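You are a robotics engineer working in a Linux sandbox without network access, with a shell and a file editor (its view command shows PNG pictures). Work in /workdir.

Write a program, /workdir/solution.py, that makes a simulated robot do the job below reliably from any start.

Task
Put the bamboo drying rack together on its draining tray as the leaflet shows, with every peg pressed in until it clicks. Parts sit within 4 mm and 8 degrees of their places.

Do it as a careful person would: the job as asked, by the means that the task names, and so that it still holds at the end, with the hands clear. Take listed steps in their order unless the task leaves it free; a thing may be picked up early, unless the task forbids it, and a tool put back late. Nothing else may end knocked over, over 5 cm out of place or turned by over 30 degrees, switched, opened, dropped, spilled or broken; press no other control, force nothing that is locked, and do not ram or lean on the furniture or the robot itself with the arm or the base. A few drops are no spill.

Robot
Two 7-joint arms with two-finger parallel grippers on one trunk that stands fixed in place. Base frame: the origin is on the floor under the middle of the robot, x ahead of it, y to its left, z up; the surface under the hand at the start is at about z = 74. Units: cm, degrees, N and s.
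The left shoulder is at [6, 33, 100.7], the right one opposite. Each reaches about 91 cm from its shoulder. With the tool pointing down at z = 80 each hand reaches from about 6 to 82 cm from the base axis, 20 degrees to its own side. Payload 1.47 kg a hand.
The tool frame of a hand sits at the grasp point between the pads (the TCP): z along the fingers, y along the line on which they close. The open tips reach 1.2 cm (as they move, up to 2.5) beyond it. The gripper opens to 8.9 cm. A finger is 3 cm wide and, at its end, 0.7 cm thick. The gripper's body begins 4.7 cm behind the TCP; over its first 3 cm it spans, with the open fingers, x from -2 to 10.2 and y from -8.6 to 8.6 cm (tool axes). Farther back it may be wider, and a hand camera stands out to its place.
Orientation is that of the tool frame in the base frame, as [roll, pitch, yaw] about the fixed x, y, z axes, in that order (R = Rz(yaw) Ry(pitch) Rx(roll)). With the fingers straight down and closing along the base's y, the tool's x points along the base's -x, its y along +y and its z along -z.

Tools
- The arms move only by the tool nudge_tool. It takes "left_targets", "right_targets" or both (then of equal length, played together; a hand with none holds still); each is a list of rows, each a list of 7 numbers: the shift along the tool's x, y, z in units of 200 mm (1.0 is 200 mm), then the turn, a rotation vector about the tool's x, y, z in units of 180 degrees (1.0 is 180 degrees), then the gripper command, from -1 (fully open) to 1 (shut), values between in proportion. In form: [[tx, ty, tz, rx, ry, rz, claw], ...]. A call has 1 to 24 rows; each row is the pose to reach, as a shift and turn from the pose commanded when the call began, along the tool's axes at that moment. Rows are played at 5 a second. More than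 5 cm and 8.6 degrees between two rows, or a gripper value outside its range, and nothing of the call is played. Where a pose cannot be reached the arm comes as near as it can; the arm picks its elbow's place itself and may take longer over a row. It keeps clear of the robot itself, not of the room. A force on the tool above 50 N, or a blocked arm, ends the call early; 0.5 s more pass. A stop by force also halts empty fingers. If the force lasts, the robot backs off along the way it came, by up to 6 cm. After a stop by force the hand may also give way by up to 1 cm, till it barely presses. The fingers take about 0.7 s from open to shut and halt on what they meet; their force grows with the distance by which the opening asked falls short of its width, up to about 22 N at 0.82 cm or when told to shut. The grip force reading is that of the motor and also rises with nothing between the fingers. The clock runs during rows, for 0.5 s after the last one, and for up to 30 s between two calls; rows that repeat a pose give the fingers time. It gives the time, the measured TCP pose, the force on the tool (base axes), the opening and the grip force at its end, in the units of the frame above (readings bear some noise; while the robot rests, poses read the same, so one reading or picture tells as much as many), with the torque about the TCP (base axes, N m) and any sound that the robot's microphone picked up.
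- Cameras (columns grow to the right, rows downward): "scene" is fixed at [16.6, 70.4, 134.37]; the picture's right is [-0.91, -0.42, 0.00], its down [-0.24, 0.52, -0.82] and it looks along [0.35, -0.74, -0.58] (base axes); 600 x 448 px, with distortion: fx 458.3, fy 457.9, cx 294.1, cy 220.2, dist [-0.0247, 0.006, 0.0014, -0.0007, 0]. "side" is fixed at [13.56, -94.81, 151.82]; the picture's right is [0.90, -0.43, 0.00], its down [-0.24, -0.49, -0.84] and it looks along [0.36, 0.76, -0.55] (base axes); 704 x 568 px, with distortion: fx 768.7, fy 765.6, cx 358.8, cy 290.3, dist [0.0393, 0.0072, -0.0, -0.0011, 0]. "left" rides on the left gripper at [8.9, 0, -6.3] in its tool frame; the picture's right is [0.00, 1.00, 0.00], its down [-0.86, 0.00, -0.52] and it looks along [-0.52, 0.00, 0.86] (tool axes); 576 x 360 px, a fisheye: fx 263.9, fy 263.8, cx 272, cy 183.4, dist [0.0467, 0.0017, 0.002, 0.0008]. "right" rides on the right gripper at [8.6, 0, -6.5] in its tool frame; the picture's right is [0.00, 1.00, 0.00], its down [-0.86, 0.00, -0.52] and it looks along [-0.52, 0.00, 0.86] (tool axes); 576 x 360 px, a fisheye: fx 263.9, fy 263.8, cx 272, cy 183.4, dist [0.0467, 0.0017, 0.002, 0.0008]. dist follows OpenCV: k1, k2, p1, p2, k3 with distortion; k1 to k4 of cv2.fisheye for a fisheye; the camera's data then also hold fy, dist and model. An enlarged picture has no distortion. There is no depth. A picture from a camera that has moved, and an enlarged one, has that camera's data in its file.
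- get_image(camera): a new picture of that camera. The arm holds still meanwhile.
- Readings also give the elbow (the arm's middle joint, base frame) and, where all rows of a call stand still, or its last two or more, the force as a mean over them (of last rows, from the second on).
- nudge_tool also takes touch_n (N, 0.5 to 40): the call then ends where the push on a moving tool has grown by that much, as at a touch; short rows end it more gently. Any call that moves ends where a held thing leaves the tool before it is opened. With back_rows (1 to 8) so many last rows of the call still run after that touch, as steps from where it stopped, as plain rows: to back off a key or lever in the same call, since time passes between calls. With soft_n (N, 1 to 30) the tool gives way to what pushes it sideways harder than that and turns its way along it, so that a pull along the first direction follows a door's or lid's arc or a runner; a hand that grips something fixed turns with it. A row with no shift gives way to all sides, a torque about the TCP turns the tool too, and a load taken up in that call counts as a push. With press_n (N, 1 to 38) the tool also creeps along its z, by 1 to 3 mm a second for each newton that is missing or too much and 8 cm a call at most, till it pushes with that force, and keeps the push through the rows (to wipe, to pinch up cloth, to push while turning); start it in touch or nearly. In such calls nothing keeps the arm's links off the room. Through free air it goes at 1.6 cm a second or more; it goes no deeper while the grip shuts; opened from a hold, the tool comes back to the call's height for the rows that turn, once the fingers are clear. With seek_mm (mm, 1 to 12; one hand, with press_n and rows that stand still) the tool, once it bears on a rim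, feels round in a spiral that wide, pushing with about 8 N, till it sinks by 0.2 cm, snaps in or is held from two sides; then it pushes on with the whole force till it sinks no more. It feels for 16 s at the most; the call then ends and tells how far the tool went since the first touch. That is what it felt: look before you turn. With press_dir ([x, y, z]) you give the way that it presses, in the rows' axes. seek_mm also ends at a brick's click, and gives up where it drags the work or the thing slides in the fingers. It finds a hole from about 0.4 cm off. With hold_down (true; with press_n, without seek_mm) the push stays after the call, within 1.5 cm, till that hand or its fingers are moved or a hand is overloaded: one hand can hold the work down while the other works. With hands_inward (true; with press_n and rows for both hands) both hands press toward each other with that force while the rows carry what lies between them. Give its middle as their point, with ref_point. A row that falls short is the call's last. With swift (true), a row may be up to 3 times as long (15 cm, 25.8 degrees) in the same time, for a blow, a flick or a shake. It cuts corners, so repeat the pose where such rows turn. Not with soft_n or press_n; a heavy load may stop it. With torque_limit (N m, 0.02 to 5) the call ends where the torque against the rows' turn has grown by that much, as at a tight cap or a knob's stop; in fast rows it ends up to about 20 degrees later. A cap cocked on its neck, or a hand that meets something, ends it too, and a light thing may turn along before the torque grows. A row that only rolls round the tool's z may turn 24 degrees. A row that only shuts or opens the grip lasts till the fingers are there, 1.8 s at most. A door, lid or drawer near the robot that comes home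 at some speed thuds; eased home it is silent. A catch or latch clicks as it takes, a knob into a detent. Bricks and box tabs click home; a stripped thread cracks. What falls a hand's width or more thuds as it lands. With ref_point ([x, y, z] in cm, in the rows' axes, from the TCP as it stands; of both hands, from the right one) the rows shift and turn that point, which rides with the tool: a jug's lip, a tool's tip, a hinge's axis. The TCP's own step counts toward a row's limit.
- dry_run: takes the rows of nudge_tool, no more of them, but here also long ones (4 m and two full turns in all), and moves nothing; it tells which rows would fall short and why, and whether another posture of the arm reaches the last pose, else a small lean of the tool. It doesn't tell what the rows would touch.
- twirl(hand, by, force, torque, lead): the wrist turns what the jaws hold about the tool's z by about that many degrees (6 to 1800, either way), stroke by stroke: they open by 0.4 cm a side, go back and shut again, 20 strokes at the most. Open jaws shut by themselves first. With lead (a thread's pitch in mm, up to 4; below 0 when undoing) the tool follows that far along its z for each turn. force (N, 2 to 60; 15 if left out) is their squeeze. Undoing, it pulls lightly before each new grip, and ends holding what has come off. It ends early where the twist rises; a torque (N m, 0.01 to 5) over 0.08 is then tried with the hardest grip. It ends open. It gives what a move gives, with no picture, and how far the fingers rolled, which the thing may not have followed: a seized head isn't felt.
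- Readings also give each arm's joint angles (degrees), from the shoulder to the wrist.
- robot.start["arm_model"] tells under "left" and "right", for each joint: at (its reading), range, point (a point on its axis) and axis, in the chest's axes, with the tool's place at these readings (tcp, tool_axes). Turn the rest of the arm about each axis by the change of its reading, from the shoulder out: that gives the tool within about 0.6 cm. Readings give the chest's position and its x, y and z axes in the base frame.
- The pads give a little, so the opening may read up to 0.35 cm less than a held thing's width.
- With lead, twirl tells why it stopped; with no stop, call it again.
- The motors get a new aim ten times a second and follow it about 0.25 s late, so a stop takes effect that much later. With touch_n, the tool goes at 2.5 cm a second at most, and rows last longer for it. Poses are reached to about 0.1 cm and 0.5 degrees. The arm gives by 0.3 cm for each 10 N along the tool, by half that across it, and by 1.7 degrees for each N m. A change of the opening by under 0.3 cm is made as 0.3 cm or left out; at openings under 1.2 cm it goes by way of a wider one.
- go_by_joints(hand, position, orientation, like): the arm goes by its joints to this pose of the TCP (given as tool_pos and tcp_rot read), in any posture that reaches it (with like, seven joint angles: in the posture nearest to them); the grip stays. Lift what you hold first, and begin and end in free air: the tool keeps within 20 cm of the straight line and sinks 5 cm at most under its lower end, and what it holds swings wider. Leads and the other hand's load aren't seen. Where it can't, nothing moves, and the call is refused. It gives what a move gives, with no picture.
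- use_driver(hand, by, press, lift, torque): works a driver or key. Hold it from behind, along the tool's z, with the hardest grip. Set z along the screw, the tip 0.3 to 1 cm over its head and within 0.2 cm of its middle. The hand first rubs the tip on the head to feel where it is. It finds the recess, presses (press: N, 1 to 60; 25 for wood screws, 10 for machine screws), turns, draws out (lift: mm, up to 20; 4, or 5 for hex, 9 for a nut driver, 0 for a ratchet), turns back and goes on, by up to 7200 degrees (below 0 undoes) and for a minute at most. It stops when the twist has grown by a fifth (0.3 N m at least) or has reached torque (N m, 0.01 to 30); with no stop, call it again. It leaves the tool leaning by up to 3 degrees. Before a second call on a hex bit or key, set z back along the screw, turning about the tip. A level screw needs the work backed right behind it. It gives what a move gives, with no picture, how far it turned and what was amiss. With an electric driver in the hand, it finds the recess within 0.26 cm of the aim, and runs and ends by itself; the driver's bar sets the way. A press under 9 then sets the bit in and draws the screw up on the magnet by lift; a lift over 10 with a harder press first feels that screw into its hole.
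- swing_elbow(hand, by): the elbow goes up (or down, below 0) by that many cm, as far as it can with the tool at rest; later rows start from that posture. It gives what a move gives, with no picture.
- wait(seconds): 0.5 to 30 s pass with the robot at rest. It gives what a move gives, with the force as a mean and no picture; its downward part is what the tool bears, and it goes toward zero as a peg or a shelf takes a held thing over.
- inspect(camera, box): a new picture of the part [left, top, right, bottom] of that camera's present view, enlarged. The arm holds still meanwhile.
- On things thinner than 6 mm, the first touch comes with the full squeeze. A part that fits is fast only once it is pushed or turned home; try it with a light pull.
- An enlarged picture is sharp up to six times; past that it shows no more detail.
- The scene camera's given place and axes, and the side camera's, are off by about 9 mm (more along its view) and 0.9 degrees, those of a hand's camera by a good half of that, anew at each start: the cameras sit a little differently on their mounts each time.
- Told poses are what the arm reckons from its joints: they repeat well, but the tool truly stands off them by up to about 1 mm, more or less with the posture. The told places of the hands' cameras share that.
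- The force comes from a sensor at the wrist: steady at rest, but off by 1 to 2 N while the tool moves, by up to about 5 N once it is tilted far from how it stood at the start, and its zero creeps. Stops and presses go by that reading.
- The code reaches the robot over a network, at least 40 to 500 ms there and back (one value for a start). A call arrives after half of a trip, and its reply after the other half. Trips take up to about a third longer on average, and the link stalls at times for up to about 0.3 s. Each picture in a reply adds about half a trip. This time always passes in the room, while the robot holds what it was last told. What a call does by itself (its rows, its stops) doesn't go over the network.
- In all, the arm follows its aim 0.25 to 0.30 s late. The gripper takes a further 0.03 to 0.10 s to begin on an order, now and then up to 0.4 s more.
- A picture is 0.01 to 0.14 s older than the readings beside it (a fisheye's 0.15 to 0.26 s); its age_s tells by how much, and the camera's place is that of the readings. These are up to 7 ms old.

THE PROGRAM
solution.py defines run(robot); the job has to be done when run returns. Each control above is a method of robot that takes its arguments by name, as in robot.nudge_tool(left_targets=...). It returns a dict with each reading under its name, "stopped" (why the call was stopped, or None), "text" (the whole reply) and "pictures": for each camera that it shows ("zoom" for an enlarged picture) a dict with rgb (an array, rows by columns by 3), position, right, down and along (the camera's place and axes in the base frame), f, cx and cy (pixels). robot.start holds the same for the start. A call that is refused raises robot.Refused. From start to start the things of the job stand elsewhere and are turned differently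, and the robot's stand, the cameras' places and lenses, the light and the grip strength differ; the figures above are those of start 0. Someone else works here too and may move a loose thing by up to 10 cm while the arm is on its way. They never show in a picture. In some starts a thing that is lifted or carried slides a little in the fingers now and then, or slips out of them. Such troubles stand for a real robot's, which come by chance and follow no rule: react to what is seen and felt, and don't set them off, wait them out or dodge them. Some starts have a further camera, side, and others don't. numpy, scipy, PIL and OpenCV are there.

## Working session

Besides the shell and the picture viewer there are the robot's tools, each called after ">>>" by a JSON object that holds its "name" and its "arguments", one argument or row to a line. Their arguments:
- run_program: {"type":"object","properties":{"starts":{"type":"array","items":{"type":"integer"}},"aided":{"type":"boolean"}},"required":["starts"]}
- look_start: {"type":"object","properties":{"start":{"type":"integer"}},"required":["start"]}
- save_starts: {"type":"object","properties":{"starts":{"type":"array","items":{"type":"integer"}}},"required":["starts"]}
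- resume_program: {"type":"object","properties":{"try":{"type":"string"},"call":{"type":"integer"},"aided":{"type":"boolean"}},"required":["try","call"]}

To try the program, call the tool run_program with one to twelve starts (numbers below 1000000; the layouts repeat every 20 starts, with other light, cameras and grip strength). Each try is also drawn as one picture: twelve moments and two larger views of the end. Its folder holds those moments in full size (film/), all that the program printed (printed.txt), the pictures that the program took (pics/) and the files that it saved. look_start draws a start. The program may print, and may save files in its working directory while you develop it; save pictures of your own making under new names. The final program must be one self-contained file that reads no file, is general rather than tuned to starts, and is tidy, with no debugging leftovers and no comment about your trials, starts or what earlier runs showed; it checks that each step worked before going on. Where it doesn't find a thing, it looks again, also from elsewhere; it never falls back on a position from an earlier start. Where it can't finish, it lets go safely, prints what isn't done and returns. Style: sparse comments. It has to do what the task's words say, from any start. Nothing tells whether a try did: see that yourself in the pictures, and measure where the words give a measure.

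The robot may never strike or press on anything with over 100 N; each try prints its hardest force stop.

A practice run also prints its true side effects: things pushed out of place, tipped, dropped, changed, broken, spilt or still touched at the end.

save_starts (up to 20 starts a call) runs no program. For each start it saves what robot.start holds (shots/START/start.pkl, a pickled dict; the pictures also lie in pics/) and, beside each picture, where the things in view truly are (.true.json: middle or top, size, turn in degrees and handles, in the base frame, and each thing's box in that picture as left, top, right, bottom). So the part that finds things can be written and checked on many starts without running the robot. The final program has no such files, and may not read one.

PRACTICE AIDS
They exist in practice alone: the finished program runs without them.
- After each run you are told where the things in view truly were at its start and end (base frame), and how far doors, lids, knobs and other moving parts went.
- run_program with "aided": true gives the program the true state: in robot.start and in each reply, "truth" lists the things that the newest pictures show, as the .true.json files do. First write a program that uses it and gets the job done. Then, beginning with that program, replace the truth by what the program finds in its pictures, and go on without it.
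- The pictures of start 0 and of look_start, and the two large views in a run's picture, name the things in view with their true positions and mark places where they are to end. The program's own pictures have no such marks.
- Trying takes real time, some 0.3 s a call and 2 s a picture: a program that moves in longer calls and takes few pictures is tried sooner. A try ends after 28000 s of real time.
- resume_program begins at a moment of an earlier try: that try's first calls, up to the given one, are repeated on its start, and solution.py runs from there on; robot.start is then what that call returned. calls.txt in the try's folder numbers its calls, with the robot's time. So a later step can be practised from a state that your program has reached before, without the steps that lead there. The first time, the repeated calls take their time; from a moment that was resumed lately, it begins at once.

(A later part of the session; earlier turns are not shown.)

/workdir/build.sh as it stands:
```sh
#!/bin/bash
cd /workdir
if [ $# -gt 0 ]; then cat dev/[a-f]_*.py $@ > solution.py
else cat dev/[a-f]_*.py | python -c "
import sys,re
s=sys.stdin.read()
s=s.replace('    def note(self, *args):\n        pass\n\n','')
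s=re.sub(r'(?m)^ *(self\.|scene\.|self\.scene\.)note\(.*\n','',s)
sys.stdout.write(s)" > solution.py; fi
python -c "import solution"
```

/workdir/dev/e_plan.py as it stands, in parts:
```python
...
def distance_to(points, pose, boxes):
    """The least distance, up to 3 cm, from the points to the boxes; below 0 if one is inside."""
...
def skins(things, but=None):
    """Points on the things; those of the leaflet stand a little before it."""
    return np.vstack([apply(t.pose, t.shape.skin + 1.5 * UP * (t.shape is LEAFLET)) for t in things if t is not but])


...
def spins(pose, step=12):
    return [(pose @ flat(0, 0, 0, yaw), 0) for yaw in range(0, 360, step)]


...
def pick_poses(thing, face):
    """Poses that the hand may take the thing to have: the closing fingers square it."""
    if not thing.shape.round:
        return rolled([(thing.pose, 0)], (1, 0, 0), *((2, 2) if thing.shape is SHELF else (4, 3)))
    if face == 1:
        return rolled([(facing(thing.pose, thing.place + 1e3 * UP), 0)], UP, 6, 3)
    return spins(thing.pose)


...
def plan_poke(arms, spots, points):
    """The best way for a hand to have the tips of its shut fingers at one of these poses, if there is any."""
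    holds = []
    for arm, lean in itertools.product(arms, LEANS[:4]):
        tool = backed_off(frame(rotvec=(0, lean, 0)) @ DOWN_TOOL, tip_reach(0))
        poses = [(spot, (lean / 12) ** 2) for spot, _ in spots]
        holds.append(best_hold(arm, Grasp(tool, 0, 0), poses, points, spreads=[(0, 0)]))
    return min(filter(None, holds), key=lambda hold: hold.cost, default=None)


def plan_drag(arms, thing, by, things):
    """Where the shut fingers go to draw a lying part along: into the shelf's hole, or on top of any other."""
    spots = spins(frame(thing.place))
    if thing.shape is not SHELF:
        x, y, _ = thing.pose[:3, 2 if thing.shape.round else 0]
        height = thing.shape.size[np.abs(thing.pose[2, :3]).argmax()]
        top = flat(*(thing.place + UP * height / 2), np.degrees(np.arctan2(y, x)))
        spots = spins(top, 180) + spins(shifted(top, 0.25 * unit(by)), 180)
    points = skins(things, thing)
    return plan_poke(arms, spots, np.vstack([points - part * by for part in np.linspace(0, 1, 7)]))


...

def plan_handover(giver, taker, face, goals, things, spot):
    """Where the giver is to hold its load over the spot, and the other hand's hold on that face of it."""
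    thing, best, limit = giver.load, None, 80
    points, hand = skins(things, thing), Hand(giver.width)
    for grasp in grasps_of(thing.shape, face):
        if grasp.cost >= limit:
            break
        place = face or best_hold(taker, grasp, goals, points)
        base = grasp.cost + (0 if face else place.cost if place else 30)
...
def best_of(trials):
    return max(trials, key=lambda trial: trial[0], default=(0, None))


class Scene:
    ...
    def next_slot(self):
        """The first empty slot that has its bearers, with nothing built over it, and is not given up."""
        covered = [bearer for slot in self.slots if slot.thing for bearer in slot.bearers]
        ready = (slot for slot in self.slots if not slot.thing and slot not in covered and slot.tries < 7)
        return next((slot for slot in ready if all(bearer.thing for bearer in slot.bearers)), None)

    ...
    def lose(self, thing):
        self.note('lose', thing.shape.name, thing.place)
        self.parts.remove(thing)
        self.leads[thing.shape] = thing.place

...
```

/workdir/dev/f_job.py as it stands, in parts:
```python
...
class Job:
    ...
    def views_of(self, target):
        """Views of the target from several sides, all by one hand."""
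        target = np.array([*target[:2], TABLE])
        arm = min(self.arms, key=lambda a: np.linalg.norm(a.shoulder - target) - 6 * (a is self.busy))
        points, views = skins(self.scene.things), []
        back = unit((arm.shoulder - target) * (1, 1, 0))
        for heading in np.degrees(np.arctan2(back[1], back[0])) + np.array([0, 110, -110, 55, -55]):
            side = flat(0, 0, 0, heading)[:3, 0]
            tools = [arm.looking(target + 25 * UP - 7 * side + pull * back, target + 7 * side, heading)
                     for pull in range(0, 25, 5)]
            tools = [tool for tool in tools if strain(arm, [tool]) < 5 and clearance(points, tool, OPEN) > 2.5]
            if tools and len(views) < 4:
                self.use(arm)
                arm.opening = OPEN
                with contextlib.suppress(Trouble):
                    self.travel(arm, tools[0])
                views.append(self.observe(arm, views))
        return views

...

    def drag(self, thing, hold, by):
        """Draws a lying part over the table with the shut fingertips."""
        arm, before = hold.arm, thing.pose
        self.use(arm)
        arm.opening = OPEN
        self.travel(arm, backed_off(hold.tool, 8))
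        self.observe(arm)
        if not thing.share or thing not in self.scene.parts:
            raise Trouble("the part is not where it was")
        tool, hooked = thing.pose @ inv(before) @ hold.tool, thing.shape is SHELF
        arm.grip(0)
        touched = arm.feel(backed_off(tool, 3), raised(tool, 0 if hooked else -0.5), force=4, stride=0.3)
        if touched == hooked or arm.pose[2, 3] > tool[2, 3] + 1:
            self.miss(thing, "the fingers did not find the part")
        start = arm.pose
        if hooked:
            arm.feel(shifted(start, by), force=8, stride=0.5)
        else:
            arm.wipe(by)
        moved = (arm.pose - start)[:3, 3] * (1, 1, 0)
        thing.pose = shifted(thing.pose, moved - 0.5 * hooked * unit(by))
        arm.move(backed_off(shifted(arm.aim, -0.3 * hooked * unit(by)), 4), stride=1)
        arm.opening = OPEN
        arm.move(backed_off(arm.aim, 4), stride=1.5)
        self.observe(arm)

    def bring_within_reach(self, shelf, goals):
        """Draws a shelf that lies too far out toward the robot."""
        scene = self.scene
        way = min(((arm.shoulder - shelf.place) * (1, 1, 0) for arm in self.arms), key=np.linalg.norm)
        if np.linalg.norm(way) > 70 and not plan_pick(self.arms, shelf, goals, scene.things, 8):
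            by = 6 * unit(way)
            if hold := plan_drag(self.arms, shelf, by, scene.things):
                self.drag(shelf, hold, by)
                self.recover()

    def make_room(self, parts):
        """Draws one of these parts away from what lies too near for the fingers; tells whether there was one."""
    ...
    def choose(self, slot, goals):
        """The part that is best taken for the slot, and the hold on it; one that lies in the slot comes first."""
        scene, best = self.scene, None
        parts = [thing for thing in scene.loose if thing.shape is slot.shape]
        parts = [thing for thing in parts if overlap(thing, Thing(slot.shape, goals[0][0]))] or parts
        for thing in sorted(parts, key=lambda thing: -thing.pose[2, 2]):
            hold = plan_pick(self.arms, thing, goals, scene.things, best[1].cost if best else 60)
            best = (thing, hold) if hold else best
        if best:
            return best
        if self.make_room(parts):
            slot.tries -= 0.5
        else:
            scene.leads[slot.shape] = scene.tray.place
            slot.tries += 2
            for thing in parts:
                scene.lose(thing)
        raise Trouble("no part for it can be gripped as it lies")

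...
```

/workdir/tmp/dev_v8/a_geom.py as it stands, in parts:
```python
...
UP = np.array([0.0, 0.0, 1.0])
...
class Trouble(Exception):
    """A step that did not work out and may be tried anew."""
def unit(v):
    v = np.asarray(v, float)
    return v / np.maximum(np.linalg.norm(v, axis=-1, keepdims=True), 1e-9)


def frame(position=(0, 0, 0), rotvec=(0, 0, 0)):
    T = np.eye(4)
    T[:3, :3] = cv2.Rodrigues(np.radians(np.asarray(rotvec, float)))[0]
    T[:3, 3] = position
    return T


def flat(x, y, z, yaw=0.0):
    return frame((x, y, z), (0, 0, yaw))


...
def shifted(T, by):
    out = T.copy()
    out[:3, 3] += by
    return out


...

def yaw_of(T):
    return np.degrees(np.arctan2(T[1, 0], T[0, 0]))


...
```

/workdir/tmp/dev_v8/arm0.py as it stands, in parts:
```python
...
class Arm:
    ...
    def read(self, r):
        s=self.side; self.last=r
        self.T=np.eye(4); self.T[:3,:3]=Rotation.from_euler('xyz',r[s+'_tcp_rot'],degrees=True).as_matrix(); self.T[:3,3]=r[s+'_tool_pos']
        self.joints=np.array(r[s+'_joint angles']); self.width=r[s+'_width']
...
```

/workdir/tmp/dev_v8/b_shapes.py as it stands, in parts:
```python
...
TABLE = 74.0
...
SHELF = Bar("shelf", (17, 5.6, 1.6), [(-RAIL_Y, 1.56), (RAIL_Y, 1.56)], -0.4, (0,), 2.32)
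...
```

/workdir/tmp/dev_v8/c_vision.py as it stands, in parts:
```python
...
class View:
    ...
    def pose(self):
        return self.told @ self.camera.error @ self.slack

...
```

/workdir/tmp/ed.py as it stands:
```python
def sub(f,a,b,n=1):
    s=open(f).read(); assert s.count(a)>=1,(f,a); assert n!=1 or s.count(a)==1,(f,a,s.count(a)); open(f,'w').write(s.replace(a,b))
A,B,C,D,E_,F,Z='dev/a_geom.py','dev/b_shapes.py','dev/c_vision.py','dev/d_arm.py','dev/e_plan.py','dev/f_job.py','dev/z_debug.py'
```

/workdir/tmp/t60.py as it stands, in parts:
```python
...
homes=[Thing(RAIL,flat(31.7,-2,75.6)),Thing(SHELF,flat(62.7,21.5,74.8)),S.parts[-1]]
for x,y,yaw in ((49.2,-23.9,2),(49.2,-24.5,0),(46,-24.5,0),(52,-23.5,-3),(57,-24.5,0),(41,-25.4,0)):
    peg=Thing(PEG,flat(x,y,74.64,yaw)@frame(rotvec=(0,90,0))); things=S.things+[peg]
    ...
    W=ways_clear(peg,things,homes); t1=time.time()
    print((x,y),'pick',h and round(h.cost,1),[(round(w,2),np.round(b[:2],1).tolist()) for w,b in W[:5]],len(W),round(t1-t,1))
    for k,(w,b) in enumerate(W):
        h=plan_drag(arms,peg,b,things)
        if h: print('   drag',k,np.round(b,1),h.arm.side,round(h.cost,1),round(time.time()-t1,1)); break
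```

```bash
cd /workdir; export OMP_NUM_THREADS=1; python - <<'EOF'
exec(open('tmp/ed.py').read())
s=open(E_).read()
a=s.index('def plan_drag('); b=s.index('def plan_handover(')
s=s[:a]+'''def heading_of(way):
    return np.degrees(np.arctan2(way[1], way[0]))


def long_axis(thing):
    return thing.pose[:3, 2 if thing.shape.round else 0]


def is_pushed(thing, by):
    """Whether the fingers push the part to shift it this way; else they draw or roll it by its top."""
    return thing.shape is SHELF or (thing.shape.round and abs(unit(by) @ long_axis(thing)) > 0.9)


def plan_drag(arms, thing, by, things):
    """Where the shut fingers go to shift a lying part: into the shelf's hole, behind a rod's end, or on top."""
    axis, size = long_axis(thing), thing.shape.size
    if thing.shape is SHELF:
        spots = spins(frame(thing.place))
    elif is_pushed(thing, by):
        x, y, _ = thing.place - np.sign(axis @ by) * axis * size[2] / 2
        spots = [(flat(x, y, TABLE + 0.3, heading_of(by)) @ flat(-2.1, aside, 0, yaw), 4 * abs(aside))
                 for aside in np.arange(-0.8, 0.81, 0.2) for yaw in (0, 180)]
    else:
        top = flat(*(thing.place + UP * size[np.abs(thing.pose[2, :3]).argmax()] / 2), heading_of(axis))
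        spots = spins(top, 180) + spins(shifted(top, 0.25 * unit(by)), 180)
    points = skins(things, thing)
    return plan_poke(arms, spots, np.vstack([points - part * by for part in np.linspace(0, 1, 7)]))


def rooms_beside(points, thing, by):
    """The room on the two sides of a lying part after this shift, the lesser first."""
    left = (points - thing.place - by) @ np.cross(UP, long_axis(thing)) > 0
    return np.sort([distance_to(points[side], shifted(thing.pose, by), thing.shape.boxes) for side in (left, ~left)])


def ways_clear(thing, things, homes):
    """Shifts that push nothing else and keep the part about where parts have lain, best first, with the room won."""
    points, ways = skins(things, thing), []
    places = np.array([t.place for t in (thing, *homes)])
    low, high = places.min(0) - 2, places.max(0) + 2
    at_first = rooms_beside(points, thing, np.zeros(3))
    turns = [*np.arange(-15, 15.1, 2.5), 90] if thing.shape.round else range(0, 180, 15)
    for turn, sense in itertools.product(turns, (1, -1)):
        stops = []
        for length in np.arange(0.5, 12.1, 0.5):
            by = sense * length * flat(0, 0, 0, heading_of(long_axis(thing)) + turn)[:3, 0]
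            rooms, end = rooms_beside(points, thing, by), thing.place + by
            if rooms[0] < min(at_first[0] - 0.1, 0.2) or np.any((end < low) | (end > high)):
                break
            stops.append(((rooms - at_first) @ (1, 0.6) - 0.05 * length, by))
        ways.append(best_of(stops[3:]))
    return sorted((way for way in ways if way[0] > 0.3), key=lambda way: -way[0])


'''+s[b:]
s=s.replace('''def heading_of(way):
    return np.degrees(np.arctan2(way[1], way[0]))


''','')
open(E_,'w').write(s)
sub(A, '''def yaw_of(T):
    return np.degrees(np.arctan2(T[1, 0], T[0, 0]))
''', '''def heading_of(way):
    return np.degrees(np.arctan2(way[1], way[0]))


def yaw_of(T):
    return heading_of(T[:, 0])
''')
sub(E_, "poses = [(spot, (lean / 12) ** 2) for spot, _ in spots]", "poses = [(spot, cost + (lean / 12) ** 2) for spot, cost in spots]")
sub(E_, "slot.tries < 7", "slot.tries < 9")
sub(F, "np.degrees(np.arctan2(back[1], back[0])) +", "heading_of(back) +")
s=open(F).read()
a=s.index('    def drag('); b=s.index('    def bring_within_reach')
t=s[a:b].replace('thing.shape is SHELF','is_pushed(thing, by)').replace('hooked','pushed').replace('Draws a lying part over','Shifts a lying part over')
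open(F,'w').write(s[:a]+t+s[b:])
sub(F, '''        if best:
            return best
        if self.make_room(parts):
            slot.tries -= 0.5
        else:
            scene.leads[slot.shape] = scene.tray.place
            slot.tries += 2
            for thing in parts:
                scene.lose(thing)
        raise Trouble''', '''        cramped = best is None or (slot.shape.round and best[1].cost > 9 and slot.tries < 5)
        if cramped and self.make_room(parts):
            slot.tries -= 0.5
            raise Trouble("room had to be made first")
        if best:
            return best
        scene.leads[slot.shape] = scene.tray.place
        slot.tries += 2
        for thing in parts:
            scene.lose(thing)
        raise Trouble''')
EOF
./build.sh dev/z_debug.py; sed -i 's/(round(w,2),np/(round(float(w),2),np/; s/for x,y,yaw in (/for x,y,yaw in ((49.6,-25.4,2),(49.2,-23.45,0),(48,-24.5,12),/; s/np.round(b,1),h.arm.side/np.round(b,1),np.round(h.pose[:3,3],1),h.arm.side/' tmp/t60.py; python tmp/t60.py | cut -c1-200
```

```text
(49.6, -25.4) pick None [(2.71, [-11.7, 2.7]), (2.19, [-11.8, 2.2]), (2.08, [9.5, -0.1]), (1.67, [-11.9, 1.7]), (1.67, [9.5, 0.3])] 10 2.3
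   drag 2 [ 9.5 -0.1  0. ] [ 43.3 -24.7  74.3] right 6.0 18.8
(49.2, -23.45) pick None [(2.74, [10.6, -2.8]), (2.48, [11.7, -2.6]), (1.97, [11.8, -2.1]), (1.94, [-10.5, -0.0]), (1.5, [-10.5, -0.5])] 10 2.6
   drag 3 [-10.5  -0.   -0. ] [ 55.6 -24.2  74.3] right 4.8 28.2
(48, -24.5) pick None [(1.4, [-12.0, 0.1]), (1.06, [12.0, -0.1]), (0.63, [-8.5, -0.3])] 3 1.5
   drag 0 [-12.    0.1  -0. ] [ 54.3 -24.4  74.3] right 3.9 3.4
(49.2, -23.9) pick None [(2.75, [10.7, -2.5]), (2.45, [11.8, -2.2]), (1.93, [11.9, -1.7]), (1.51, [-10.5, 0.1]), (1.42, [11.9, -1.2])] 9 2.2
   drag 3 [-10.5   0.1  -0. ] [ 55.5 -24.4  74.3] right 3.7 22.0
(49.2, -24.5) pick None [(2.12, [11.9, -1.6]), (2.02, [-11.9, 1.6]), (1.6, [12.0, -1.0]), (1.5, [-12.0, 1.0]), (1.09, [10.0, -0.4])] 8 2.7
   drag 0 [11.9 -1.6  0. ] [ 42.9 -23.6  74.3] right 5.3 4.3
(46, -24.5) pick 19.6 [(2.51, [-7.7, 2.1]), (2.47, [-8.3, 1.8]), (2.36, [-10.8, 1.9]), (2.02, [-11.9, 1.6]), (1.5, [-12.0, 1.0])] 10 1.6
   drag 3 [-11.9   1.6  -0. ] [ 52.3 -24.8  74.8] right 7.4 20.0
(52, -23.5) pick None [(2.95, [9.0, -2.9]), (2.87, [10.6, -2.9]), (2.61, [11.7, -2.7]), (2.09, [11.8, -2.2]), (1.57, [11.9, -1.7])] 10 2.4
   drag 6 [-12.    0.1  -0. ] [ 58.3 -24.5  74.3] right 3.5 42.2
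(57, -24.5) pick 10.3 [(2.21, [6.8, -1.8]), (2.05, [7.3, -1.6]), (1.73, [7.4, -1.3]), (1.4, [7.4, -1.0]), (1.08, [7.5, -0.7])] 12 1.4
   drag 0 [ 6.8 -1.8  0. ] [ 50.6 -24.3  74.3] right 3.7 4.9
(41, -25.4) pick None [(2.58, [-10.6, 2.8]), (2.31, [-11.2, 2.5]), (1.73, [-10.8, 1.9]), (1.26, [-10.9, 1.4]), (0.78, [-11.0, 1.0])] 7 2.2
   drag 4 [-11.   1.  -0.] [ 47.4 -24.8  74.5] right 7.6 17.8
```

```bash
cd /workdir && ls dev tmp | head -150 && wc -l dev/*.py && cat build.sh
```

```text
dev:
a_geom.py
arm0.py
b_shapes.py
base0.py
c_vision.py
d_arm.py
dbg.py
e_plan.py
f_job.py
fit0.py
x_survey.py
z_debug.py

tmp:
R.npy
a.png
b.png
brief.py
c1.py
c2.py
c3.py
c4.py
c5.py
cal.py
crowd.py
crowd2.py
cupexp.py
dev_v2
dev_v3a
dev_v3b
dev_v4
dev_v5
dev_v6
dev_v7
dev_v8
drop.py
ed.py
f1.py
final_v1.py
gap.py
h1.py
h2.py
h3.py
left0.png
left1.png
lint.py
mL.npy
miss.py
mounts.py
o1
o1.txt
o2
o2.txt
ortho.py
pegdrop.py
pegs.npy
pegs.py
pegviews.pkl
pics.py
right0.png
right1.png
sag.py
scene0.png
scene1.png
sheet.py
show.sh
slides.py
sum.py
t1.py
t10.py
t11.py
t12.py
t13.py
t14.py
t2.py
t20.py
t21.py
t22.py
t23.py
t24.py
t25.py
t3.py
t30.py
t31.py
t32.py
t33.py
t34.py
t35.py
t36.py
t4.py
t40.py
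t41.py
t42.py
t43.py
t44.py
t45.py
t46.py
t47.py
t48.py
t49.py
t5.py
t50.py
t51.py
t52.py
t6.py
t60.py
t7.py
t8.py
t9.py
trays.pkl
trays.py
v1.py
v2.py
v3.py
v4.py
y102.png
y104.png
    94 dev/a_geom.py
    56 dev/arm0.py
   258 dev/b_shapes.py
    23 dev/base0.py
   369 dev/c_vision.py
   140 dev/d_arm.py
   102 dev/dbg.py
   575 dev/e_plan.py
   560 dev/f_job.py
    39 dev/fit0.py
    20 dev/x_survey.py
    83 dev/z_debug.py
  2319 total
#!/bin/bash
cd /workdir
if [ $# -gt 0 ]; then cat dev/[a-f]_*.py $@ > solution.py
else cat dev/[a-f]_*.py | python -c "
import sys,re
s=sys.stdin.read()
s=s.replace('    def note(self, *args):\n        pass\n\n','')
s=re.sub(r'(?m)^ *(self\.|scene\.|self\.scene\.)note\(.*\n','',s)
sys.stdout.write(s)" > solution.py; fi
python -c "import solution"
```

```bash
cd /workdir && cat dev/e_plan.py
```

```text
# ---------------------------------------------------------------- planning

def distance_to(points, pose, boxes):
    """The least distance, up to 3 cm, from the points to the boxes; below 0 if one is inside."""
    local = apply(inv(pose), points)
    local = local[((local > boxes[:, 0].min(0) - 3) & (local < boxes[:, 1].max(0) + 3)).all(1)]
    least = 3.0
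    for lo, hi in boxes:
        d = np.maximum(lo - local, local - hi)
        d = d[d.max(1) < least]
        if len(d):
            least = min(least, (np.linalg.norm(np.maximum(d, 0), axis=1) + np.minimum(d.max(1), 0)).min())
    return least


def lowest(pose, boxes):
    return (boxes * pose[2, :3]).min(1).sum(1).min() + pose[2, 3]


def skins(things, but=None):
    """Points on the things; those of the leaflet stand a little before it."""
    return np.vstack([apply(t.pose, t.shape.skin + 1.5 * UP * (t.shape is LEAFLET)) for t in things if t is not but])


def overlap(a, b):
    points, least = (a.shape.core, 0.3) if a.shape.round else (np.vstack([a.shape.core, a.shape.skin]), -0.2)
    return distance_to(apply(a.pose, points), b.pose, b.shape.boxes) < least


def clearance(points, tool, opening):
    boxes = hand_boxes(opening)
    return min(distance_to(points, tool, boxes), lowest(tool, boxes) - TABLE + 0.2)


def backed_off(tool, by):
    return tool @ frame((0, 0, -by))


def face_turn(shape, face):
    """A thing's faces are counted in quarter turns from its top; this frame has z out of that face."""
    return frame(rotvec=(0, 90 * face, 0) if shape.round else (90 * face, 0, 0))


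class Grasp:
    """The tool's pose in a thing's frame, with the face that the hand comes from."""

    def __init__(self, tool, face, width, cost=0.0):
        self.tool, self.face, self.width, self.cost = tool, face, width, cost


LEANS = (0, 10, 20, 28, 35, -10)  # above 0 the camera's side goes up
PEG_GRIP = 3.2  # how far the fingertips reach down a peg or the cup


@functools.cache
def grasps_of(shape, face):
    turn = face_turn(shape, face)
    _, hy, hz = np.abs(turn[:3, :3].T @ shape.size) / 2
    grasps = []
    for lean in LEANS:
        slant = np.sin(np.radians(lean))
        if shape.round and face != 1:
            spots = [((-1.2 * slant, 0, hz - PEG_GRIP), 0, 0)]
        else:
            z = max(0.3 - hz, -1.0) + 1.55 * abs(slant)
            if shape.round:
                along = [2.1 if shape is PEG else 0]
            elif face % 2:
                along = [4.4, -4.4, 6.5, -6.5]
            else:
                along = [k * x for x in (0, 1.5, 3, 5, 7, 9) for k in {1, -1 if x else 1} if x < 4 or shape is RAIL]
            spots = [((x, 0, z), heading, (x / 4) ** 2) for x in along for heading in (0, 180)]
        for tips, heading, cost in spots:
            tool = turn @ flat(*tips, heading) @ frame(rotvec=(0, lean, 0)) @ DOWN_TOOL
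            cost += (lean / 22) ** 2 + (lean < 0) * (lean / 12) ** 2
            grasps.append(Grasp(backed_off(tool, tip_reach(2 * hy)), face, 2 * hy, cost))
    return sorted(grasps, key=lambda grasp: grasp.cost)


def spins(pose, step=12):
    return [(pose @ flat(0, 0, 0, yaw), 0) for yaw in range(0, 360, step)]


def rolled(poses, axis, step, count):
    """The poses, also rolled a little about an axis, at a cost."""
    return [(pose @ frame(rotvec=np.multiply(axis, k * step)), cost + (3 * k / count) ** 2)
            for pose, cost in poses for k in range(-count, count + 1)]


def pick_poses(thing, face):
    """Poses that the hand may take the thing to have: the closing fingers square it."""
    if not thing.shape.round:
        return rolled([(thing.pose, 0)], (1, 0, 0), *((2, 2) if thing.shape is SHELF else (4, 3)))
    if face == 1:
        return rolled([(facing(thing.pose, thing.place + 1e3 * UP), 0)], UP, 6, 3)
    return spins(thing.pose)


def place_poses(shape, goal):
    """Poses that are as good as the goal, or nearly."""
    if shape.round:
        return spins(goal)
    return rolled(spins(goal, shape.period), (1, 0, 0), 2.5 if shape is RAIL else 1.5, 2)


def strain(arm, tools):
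    """How awkward these poses are for the arm; infinite where it can't take them."""
    spare, twist = np.array([arm.reach(tool) for tool in tools]).T
    spare, twist = spare.min(), np.abs(twist).max()
    if spare < 0.3 or twist > 164:
        return np.inf
    x, y, _ = tools[0][:3, 3]
    across = -arm.sign * y - 0.5 * (x - 35)
    excess = [(5 - spare) / 1.8, (1.2 - spare) * 5, (twist - 70) / 60, (twist - 152) / 3, across / 5]
    return np.sum(np.maximum(excess, 0) ** 2)


class Hold:
    """A hand on a thing that has this pose, and how far the fingers may open there."""

    def __init__(self, arm, grasp, pose, opening, cost):
        self.arm, self.grasp, self.pose, self.opening, self.cost = arm, grasp, pose, opening, cost

    @property
    def tool(self):
        return self.pose @ self.grasp.tool


def best_hold(arm, grasp, poses, points, limit=60, spreads=((1.5, 0), (0.8, 0.7))):
    """The cheapest hold, below the limit, on a thing at one of these poses; a narrow spread of the fingers costs more."""
    ranked = []
    for pose, cost in poses:
        tool = pose @ grasp.tool
        ranked.append((cost + strain(arm, [tool, raised(tool, 6), backed_off(tool, 7)]), len(ranked), pose))
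    best = None
    for cost, _, pose in sorted(ranked):
        if cost >= limit:
            break
        tool = pose @ grasp.tool
        for spread, penalty in spreads:
            opening = grasp.width + spread
            # A rolled hand stays higher, so that its lower finger clears the table.
            rise = max(0, TABLE + 0.25 - lowest(tool, finger_boxes(opening)))
            room = min(clearance(points, backed_off(raised(tool, rise), back), opening) for back in (0, 3))
            total = cost + penalty + 4 * rise + 8 * max(0, 0.45 - room)
            if room > 0.08 and rise < 0.6 and total < limit:
                best, limit = Hold(arm, grasp, raised(pose, rise), opening, total), total
            if room > 0.4:
                break
    return best


def plan_pick(arms, thing, goals, things, limit):
    """The best hold to take the thing by: one that serves at a goal too, or else one to hand it over from."""
    points, best = skins(things, thing), None
    for face in range(3 if thing.shape.round else 4):
        poses = pick_poses(thing, face)
        tilt = min(angle_between((pose @ face_turn(thing.shape, face))[:3, 2], UP) for pose, cost in poses if not cost)
        if tilt > 60:
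            continue
        for grasp, arm in itertools.product(grasps_of(thing.shape, face), arms):
            cost = grasp.cost + (tilt / 25) ** 2 + 5 * min(face, 4 - face) + thing.failures[arm]
            pick = best_hold(arm, grasp, poses, points, limit - cost) if cost < limit else None
            if pick is None:
                continue
            pick.cost += cost
            if face == 0:
                place = best_hold(arm, grasp, goals, points, limit - pick.cost)
                pick.cost += place.cost if place else np.inf
            if pick.cost < limit:
                best, limit = pick, pick.cost
    return best


def plan_poke(arms, spots, points):
    """The best way for a hand to have the tips of its shut fingers at one of these poses, if there is any."""
    holds = []
    for arm, lean in itertools.product(arms, LEANS[:4]):
        tool = backed_off(frame(rotvec=(0, lean, 0)) @ DOWN_TOOL, tip_reach(0))
        poses = [(spot, cost + (lean / 12) ** 2) for spot, cost in spots]
        holds.append(best_hold(arm, Grasp(tool, 0, 0), poses, points, spreads=[(0, 0)]))
    return min(filter(None, holds), key=lambda hold: hold.cost, default=None)


def long_axis(thing):
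    return thing.pose[:3, 2 if thing.shape.round else 0]


def is_pushed(thing, by):
    """Whether the fingers push the part to shift it this way; else they draw or roll it by its top."""
    return thing.shape is SHELF or (thing.shape.round and abs(unit(by) @ long_axis(thing)) > 0.9)


def plan_drag(arms, thing, by, things):
    """Where the shut fingers go to shift a lying part: into the shelf's hole, behind a rod's end, or on top."""
    axis, size = long_axis(thing), thing.shape.size
    if thing.shape is SHELF:
        spots = spins(frame(thing.place))
    elif is_pushed(thing, by):
        x, y, _ = thing.place - np.sign(axis @ by) * axis * size[2] / 2
        spots = [(flat(x, y, TABLE + 0.3, heading_of(by)) @ flat(-2.1, aside, 0, yaw), 4 * abs(aside))
                 for aside in np.arange(-0.8, 0.81, 0.2) for yaw in (0, 180)]
    else:
        top = flat(*(thing.place + UP * size[np.abs(thing.pose[2, :3]).argmax()] / 2), heading_of(axis))
        spots = spins(top, 180) + spins(shifted(top, 0.25 * unit(by)), 180)
    points = skins(things, thing)
    return plan_poke(arms, spots, np.vstack([points - part * by for part in np.linspace(0, 1, 7)]))


def rooms_beside(points, thing, by):
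    """The room on the two sides of a lying part after this shift, the lesser first."""
    left = (points - thing.place - by) @ np.cross(UP, long_axis(thing)) > 0
    return np.sort([distance_to(points[side], shifted(thing.pose, by), thing.shape.boxes) for side in (left, ~left)])


def ways_clear(thing, things, homes):
    """Shifts that push nothing else and keep the part about where parts have lain, best first, with the room won."""
    points, ways = skins(things, thing), []
    places = np.array([t.place for t in (thing, *homes)])
    low, high = places.min(0) - 2, places.max(0) + 2
    at_first = rooms_beside(points, thing, np.zeros(3))
    turns = [*np.arange(-15, 15.1, 2.5), 90] if thing.shape.round else range(0, 180, 15)
    for turn, sense in itertools.product(turns, (1, -1)):
        stops = []
        for length in np.arange(0.5, 12.1, 0.5):
            by = sense * length * flat(0, 0, 0, heading_of(long_axis(thing)) + turn)[:3, 0]
            rooms, end = rooms_beside(points, thing, by), thing.place + by
            if rooms[0] < min(at_first[0] - 0.1, 0.2) or np.any((end < low) | (end > high)):
                break
            stops.append(((rooms - at_first) @ (1, 0.6) - 0.05 * length, by))
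        ways.append(best_of(stops[3:]))
    return sorted((way for way in ways if way[0] > 0.3), key=lambda way: -way[0])


def plan_handover(giver, taker, face, goals, things, spot):
    """Where the giver is to hold its load over the spot, and the other hand's hold on that face of it."""
    thing, best, limit = giver.load, None, 80
    points, hand = skins(things, thing), Hand(giver.width)
    for grasp in grasps_of(thing.shape, face):
        if grasp.cost >= limit:
            break
        place = face or best_hold(taker, grasp, goals, points)
        base = grasp.cost + (0 if face else place.cost if place else 30)
        opening = grasp.width + 2
        for offset, _ in spins(thing.offset, 90 if thing.shape.round else 360):
            giving = inv(offset)
            room = min(distance_to(apply(giving, hand.skin), backed_off(grasp.tool, back), hand_boxes(opening))
                       for back in (0, 3))
            for yaw in (0, 25, -25, 50, -50) if room > 0.1 else ():
                # The hands form a V, each leaning to its own side.
                a, b = giving[:3, 2], grasp.tool[:3, 2]
                turn = Rotation.align_vectors([-UP, (0, -giver.sign, 0)], unit([a + b, a - b]))[0]
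                pose = flat(*spot, TABLE + 5, yaw) @ frame(rotvec=turn.as_rotvec(degrees=True))
                cost = base + 3 * max(0, 1.2 - room) + (yaw / 40) ** 2
                for arm, tool in ((giver, giving), (taker, grasp.tool)):
                    cost += strain(arm, [pose @ tool, backed_off(pose @ tool, 8)])
                if cost >= limit:
                    continue
                while min(distance_to(points, pose, thing.shape.boxes), clearance(points, pose @ giving, OPEN),
                          clearance(points, pose @ grasp.tool, OPEN)) < 1.5:
                    pose, cost = raised(pose, 1), cost + 0.1
                if cost < limit:
                    best, limit = (pose @ giving, Hold(taker, grasp, pose, opening, cost)), cost
    return best


# ---------------------------------------------------------------- the scene

KIT = {RAIL: 2, SLAT: 4, SHELF: 1, PEG: 8, CUP: 1}
PEG_FOOT = TABLE + 0.9  # where the pegs stand in their block
NONE = (0, 1)  # no span to try along an axis
SLACK = (0.01, 0.01, 0.15, 0.06, 0.06, 0.01)  # how far a camera may stand off its reckoned pose
NEAR = 32  # how far from the camera things are followed
NARROW, WIDE = (5, 3, 2, 1.5), (12, 8, 5, 3, 2, 1.5)  # how many pixels away edges are sought, round by round
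GRIPPED = (0.08, 0.1, 0.01, 0.2, 0.3, 0.5)
# How a part may have slid in the fingers: the spans to try and the freedom of the fit.
BAR_SLIDE = [(1.5, 0.15), NONE, (1.5, 0.1), NONE, (20, 2), NONE], (0.3, 0.1, 0.3, 0.2, 3, 0.5)
CUP_SLIDE = [NONE, NONE, (1.5, 0.1), NONE, NONE, NONE], (0.08, 0.08, 0.3, 0.2, 0.2, 0.2)


class Slot:
    """A place in the rack, in the tray's frame, with how deep the part goes in and the slots that it rests on."""

    def __init__(self, name, shape, pose, depth, bearers=()):
        self.name, self.shape, self.pose, self.depth, self.bearers = name, shape, pose, depth, bearers
        self.thing = None
        self.tries = 0


def leaflet_slots():
    """The slots in the order of the leaflet."""
    rails = [Slot(f"{name} rail", RAIL, flat(0, y, FLOOR + 1.6), 1.15) for name, y in (("far", RAIL_Y), ("near", -RAIL_Y))]
    slats = [Slot(f"slat {i + 1}", SLAT, flat(x, 0, FLOOR + 2.8, 90), 1.4, rails) for i, x in enumerate(NOTCH_X)]
    shelf = Slot("cup shelf", SHELF, flat(SHELF_X, 0, FLOOR + 2.6, 90), 1.4, rails)
    pegs = [Slot(f"{name} peg of {slat.name}", PEG, flat(x, y, FLOOR + 3.8 - TENON + PEG.size[2] / 2), TENON, [slat])
            for slat, x in zip(slats, NOTCH_X) for name, y in (("far", HOLE_X), ("near", -HOLE_X))]
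    cup = Slot("cup", CUP, flat(SHELF_X, 0, FLOOR + CUP.size[2] / 2), 3.4, [shelf])
    return rails + slats + [shelf] + pegs + [cup]


def levelled(pose, like):
    """The pose's place and heading on the table, with the height and tilt of the other pose."""
    out = frame(rotvec=UP * rotvec_of(pose @ inv(like))) @ like
    out[:3, 3] = *pose[:2, 3], like[2, 3]
    return out


def laid_flat(shape, pose):
    """The pose brought exactly to rest on the table, if it nearly is."""
    pose = facing(pose, pose[:3, 3] + 1e3 * UP) if shape.round else pose
    k = np.abs(pose[2, :3]).argmax()
    turn = swing(pose[:3, k] * np.sign(pose[2, k]), UP)
    z = TABLE + shape.size[k] / 2
    if np.linalg.norm(turn) > 5 or abs(pose[2, 3] - z) > 0.3:
        return pose
    out = frame(rotvec=turn) @ pose
    out[:3, 3] = *pose[:2, 3], z
    return out


def turnabouts(thing):
    """The other ways in which a part could lie and have much the same outline."""
    shape = thing.shape
    if shape.round:
        return [thing.pose @ face_turn(shape, 2)] * bool(abs(thing.pose[2, 2]) < 0.95)
    poses = [thing.pose @ flat(0, 0, 0, yaw) @ face_turn(shape, face)
             for yaw in range(0, shape.period, 180) for face in range(4)]
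    return [raised(pose, lowest(thing.pose, shape.boxes) - lowest(pose, shape.boxes)) for pose in poses[1:]]


def best_of(trials):
    return max(trials, key=lambda trial: trial[0], default=(0, None))


class Scene:
    """What is known about the things on the table."""

    def __init__(self):
        self.tray = None
        self.obstacles = {}
        self.parts = []
        self.homes = []  # shapes and poses of the parts as they were first found
        self.leads = {}  # by shape: where a part went missing
        self.slots = leaflet_slots()

    def note(self, *args):
        pass

    @property
    def things(self):
        return [self.tray, *self.obstacles.values(), *self.parts]

    @property
    def seated(self):
        return [slot.thing for slot in self.slots if slot.thing]

    @property
    def loose(self):
        return [thing for thing in self.parts if thing.offset is None and thing not in self.seated]

    def next_slot(self):
        """The first empty slot that has its bearers, with nothing built over it, and is not given up."""
        covered = [bearer for slot in self.slots if slot.thing for bearer in slot.bearers]
        ready = (slot for slot in self.slots if not slot.thing and slot not in covered and slot.tries < 9)
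        return next((slot for slot in ready if all(bearer.thing for bearer in slot.bearers)), None)

    def lacking(self, shape):
        return KIT[shape] - sum(thing.shape is shape for thing in self.parts)

    def lose(self, thing):
        self.note('lose', thing.shape.name, thing.place)
        self.parts.remove(thing)
        self.leads[thing.shape] = thing.place

    def trial(self, views, thing, pose, sigma, axes=np.eye(3), reaches=NARROW):
        """Fits the thing from this pose on: the pictures' support for it, and the pose."""
        trial, others = Thing(thing.shape, pose), [t for t in self.things if t is not thing]
        fit(views, [trial], others, sigma, axes, reaches)
        share, count = support(views, trial, others)
        return share * min(1, count / 25), trial.pose

    def slid(self, views, thing, spans, axes=np.eye(3), origin=None):
        trial = Thing(thing.shape, thing.pose)
        slide_in(views, trial, [t for t in self.things if t is not thing], spans, axes, origin)
        return trial.pose

    # -------- finding

    def right_way_up(self, views, thing, share):
        """Turns the thing about if the pictures bear that out better."""
        best, pose = best_of(self.trial(views, thing, pose, RESTING) for pose in turnabouts(thing))
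        self.note('turnabout', thing.shape.name, share, best)
        if best > share + 0.03:
            thing.pose = laid_flat(thing.shape, pose)

    def plausible(self, thing):
        """Whether the thing rests on something, before the leaflet, and takes no other part's room."""
        leaflet, boxes = self.obstacles[LEAFLET], thing.shape.boxes
        foot = lowest(thing.pose, boxes)
        rests = foot < PEG_FOOT + 0.3 or distance_to(skins(self.things, leaflet), thing.pose, boxes) < 0.8
        across, _, before = apply(inv(leaflet.pose), thing.place)
        hidden_away = foot < TABLE - 0.7 or (before < 0 and abs(across) < LEAFLET.size[0] / 2)
        return rests and not hidden_away and not any(overlap(thing, other) for other in self.parts)

    def adopt(self, views, shape, poses, sigma, least):
        """Adds the best of these poses that the pictures bear out, as long as such parts are lacking."""
        trials = [Thing(shape, pose) for pose in poses]
        while self.lacking(shape):
            shares = {}
            for trial in trials:
                share, pose = self.trial(views, trial, trial.pose, sigma)
                trial.pose = levelled(pose, trial.pose) if sigma is RESTING else laid_flat(shape, pose)
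                if share > least and self.plausible(trial):
                    shares[trial] = share
            if not shares:
                return
            best = max(shares, key=shares.get)
            self.right_way_up(views, best, shares[best])
            self.parts.append(best)
            trials.remove(best)
            self.note('found', shape.name, best.pose, shares[best])

    def find_upright(self, views, shape, area):
        poses = search_upright(views, shape, area, PEG_FOOT if shape is PEG else TABLE, 2 * self.lacking(shape) + 4,
                               self.things)
        self.adopt(views, shape, poses, RESTING, 0.6 if shape.round else 0.78)

    def find_fallen(self, views, shape, area):
        in_place = [self.goal(slot) for slot in self.slots if slot.shape is shape and not slot.thing]
        poses = search_fallen(views, shape, area, 10, self.things)
        if not shape.round:  # a bar's long edges are easily taken for each other
            spans = [(0.6, 0.3), (0.8, 0.2), (0.8, 0.2), (15, 5), NONE, NONE]
            fitted = [self.trial(views, Thing(shape, pose), pose, LOOSE) for pose in poses]
            poses += [self.slid(views, Thing(shape, pose), spans, pose[:3, :3]) for share, pose in fitted if share > 0.35]
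        self.adopt(views, shape, in_place + poses, LOOSE, 0.68)

    def find_tray(self, views, area):
        """Looks for the tray, with whatever sits in it; tells whether it was found."""
        for pose in search_upright(views, TRAY, area, TABLE, 3):
            tray = Thing(TRAY, flat(*pose[:3, 3], yaw_of(pose) % 180 - 180))
            rack = [tray] + [Thing(slot.shape, tray.pose @ slot.pose) for slot in self.slots if slot.thing]
            fit(views, rack, sigma=(1, 1, 1, 2, 2, 5), reaches=(8, 6, 4, 3, 2))
            share, count = support(views, tray, rack)
            self.note('tray', tray.pose, share, count)
            if share > 0.75 and count > 80:
                self.tray = Thing(TRAY, flat(*tray.place[:2], TABLE, yaw_of(tray.pose)))
                self.anchor()
                return True
        return False

    def find_leaflet(self, views):
        x, y, _ = self.tray.place
        leaflet = Thing(LEAFLET, flat(x + 21, y + 3, TABLE + 0.55, -90) @ frame(rotvec=(60, 0, 0)))
        slide_in(views, leaflet, [], [(9, 0.6), (18, 2), NONE, NONE, NONE, (16, 2)], margin=0.7)
        fit(views, [leaflet], reaches=(8, 6, 4, 3, 2))
        self.obstacles[LEAFLET] = leaflet

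    def locate_block(self):
        """The block lies under the pegs, in two rows of four."""
        spots = np.array([t.place[:2] for t in self.loose if t.shape is PEG and t.pose[2, 2] > 0.95])
        if len(spots) == KIT[PEG]:
            x, y = np.linalg.svd(spots - spots.mean(0))[2][0]
            self.obstacles[BLOCK] = Thing(BLOCK, flat(*spots.mean(0), TABLE, np.degrees(np.arctan2(y, x))))

    # -------- following

    def anchor(self):
        self.tray.pose = flat(*self.tray.place[:2], TABLE, yaw_of(self.tray.pose))
        for slot in self.slots:
            if slot.thing:
                slot.thing.pose = self.tray.pose @ slot.pose

    def track_rack(self, views):
        """Fits the tray and all that sits in it as one; tells whether it is still there."""
        self.anchor()
        rack, before = [self.tray, *self.seated], self.tray.pose
        if sum(support(views, thing, self.things)[1] for thing in rack) < 80:
            return TRAY not in self.leads
        errors = [(view.slack, SLACK, [view]) for view in views]
        for x, y in ((0, 0), (1, 1), (1, -1), (-1, 1), (-1, -1)):
            self.tray.pose = shifted(before, (0.3 * x, 0.3 * y, 0))
            self.anchor()
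            fit(views, rack, self.things, (0.2, 0.2, 0.01, 0.02, 0.02, 0.3), reaches=(8, 5, 3, 2, 1.5), errors=errors)
            shares, counts = np.array([support(views, thing, self.things) for thing in rack]).T
            self.note('observe', Thing(TRAY, before), self.tray, shares @ counts / max(counts.sum(), 1), int(counts.sum()), views[-1].slack[2, 3].round(2))
            found = shares @ counts > 0.57 * counts.sum()
            # A glance from the side tells that the rack is there, but not well where.
            if found and min(np.linalg.norm((view.tool - before)[:2, 3]) for view in views) < 15:
                return True
            for view in views:
                view.slack[:] = np.eye(4)
            if found:
                break
        self.tray.pose = before
        self.anchor()
        return found

    def track(self, views, thing):
        """Fits a loose part; gives the pictures' support for it, or None if they don't show enough of it."""
        if support(views, thing, self.things)[1] < 25:
            return None
        sigma = (0.3, 0.3, 0.03, 0.05, 0.05, 1.5)
        share, pose = self.trial(views, thing, thing.pose, sigma)
        if share < 0.75:
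            spans = [(1.2, 0.15), (1.2, 0.15), NONE, NONE, NONE, (4, 1)]
            other, second = self.trial(views, thing, self.slid(views, thing, spans), sigma)
            if other > share + 0.1:
                share, pose = other, second
        self.note('observe', thing, Thing(thing.shape, pose), share, support(views, thing, self.things)[1])
        if share < (0.35 if thing.shape.round else 0.55):
            self.lose(thing)
        else:
            thing.pose = levelled(pose, thing.pose)
        return share

    def track_load(self, view, arm):
        """Finds how the part lies in the fingers; gives the picture's support for that."""
        thing = arm.load
        reaches = NARROW if thing.shape.round else WIDE
        share, pose = self.trial([view], thing, thing.pose, GRIPPED, arm.pose[:3, :3], reaches)
        self.note('held', thing, Thing(thing.shape, pose), share, arm.pose[:3, :3])
        if share < 0.9 and thing.shape is not PEG:  # a peg is seen too nearly end on
            spans, sigma = CUP_SLIDE if thing.shape is CUP else BAR_SLIDE
            axes = thing.pose[:3, :3]
            starts = thing.pose, self.slid([view], thing, spans, axes, apply(arm.pose, UP))
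            other, second = best_of(self.trial([view], thing, start, sigma, axes, reaches) for start in starts)
            self.note('held', thing, Thing(thing.shape, second), other, axes, 'loose')
            if other > max(0.6, share + 0.15):
                share, pose = other, second
        thing.pose, thing.offset = pose, inv(arm.pose) @ pose
        return share

    def held_amiss(self, view, bar):
        """Whether the picture shows the bar elsewhere in the fingers than where they were aimed."""
        axes = bar.pose[:3, :3]
        share, pose = self.trial([view], bar, self.slid([view], bar, [(10, 0.2)] + [NONE] * 5, axes), GRIPPED, axes)
        self.note('amiss', bar.share, share, gap(pose, bar.pose)[0])
        return bar.share < 0.5 or (share > bar.share + 0.15 and gap(pose, bar.pose)[0] > 1.5)

    def goal(self, slot, view=None):
        """Where the slot's part is to go; a hole is taken from its bearer as this view shows it."""
        pose = self.tray.pose @ slot.pose
        if view and slot.shape.round:
            bearer = slot.bearers[0].thing
            share, seen = self.trial([view], bearer, bearer.pose, (0.1, 0.1, 0.01, 0.02, 0.02, 0.4))
            self.note('observe', bearer, Thing(bearer.shape, seen), share, 0)
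            if share > 0.6:
                pose = seen @ inv(bearer.pose) @ pose
        return flat(*pose[:2, 3], TABLE + slot.pose[2, 3], yaw_of(pose))

    def seat(self, slot, thing):
        slot.thing = thing
        self.anchor()

    def verify(self, views, slot, thing):
        """Puts the part down as seated in the slot if the pictures show that; else it stays loose."""
        place = thing.pose = self.tray.pose @ slot.pose
        axes, sigma = place[:3, :3], (0.2, 0.2, 0.3, 0.3, 1, 0.5)
        share, pose = self.trial(views, thing, place, sigma, axes)
        if share < 0.85:
            spans = [(0.6, 0.2), (0.6, 0.2), (1.4, 0.2), NONE, NONE if thing.shape.round else (7, 1), NONE]
            other, second = self.trial(views, thing, self.slid(views, thing, spans, axes), sigma, axes)
            if other > share + 0.08:
                share, pose = other, second
        bearings = np.array([(-1, 0, 0), (1, 0, 0)]) * 0.35 * thing.shape.size
        off = apply(pose, bearings) - apply(place, bearings)
        self.note('verify', slot.name, share, off.ravel())
        if share < (0.35 if thing.shape.round else 0.55):
            self.lose(thing)
        elif off[:, 2].max() > 0.25 or np.abs(off[:, :2]).max() > 0.4:
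            thing.pose = pose
        else:
            self.seat(slot, thing)
```

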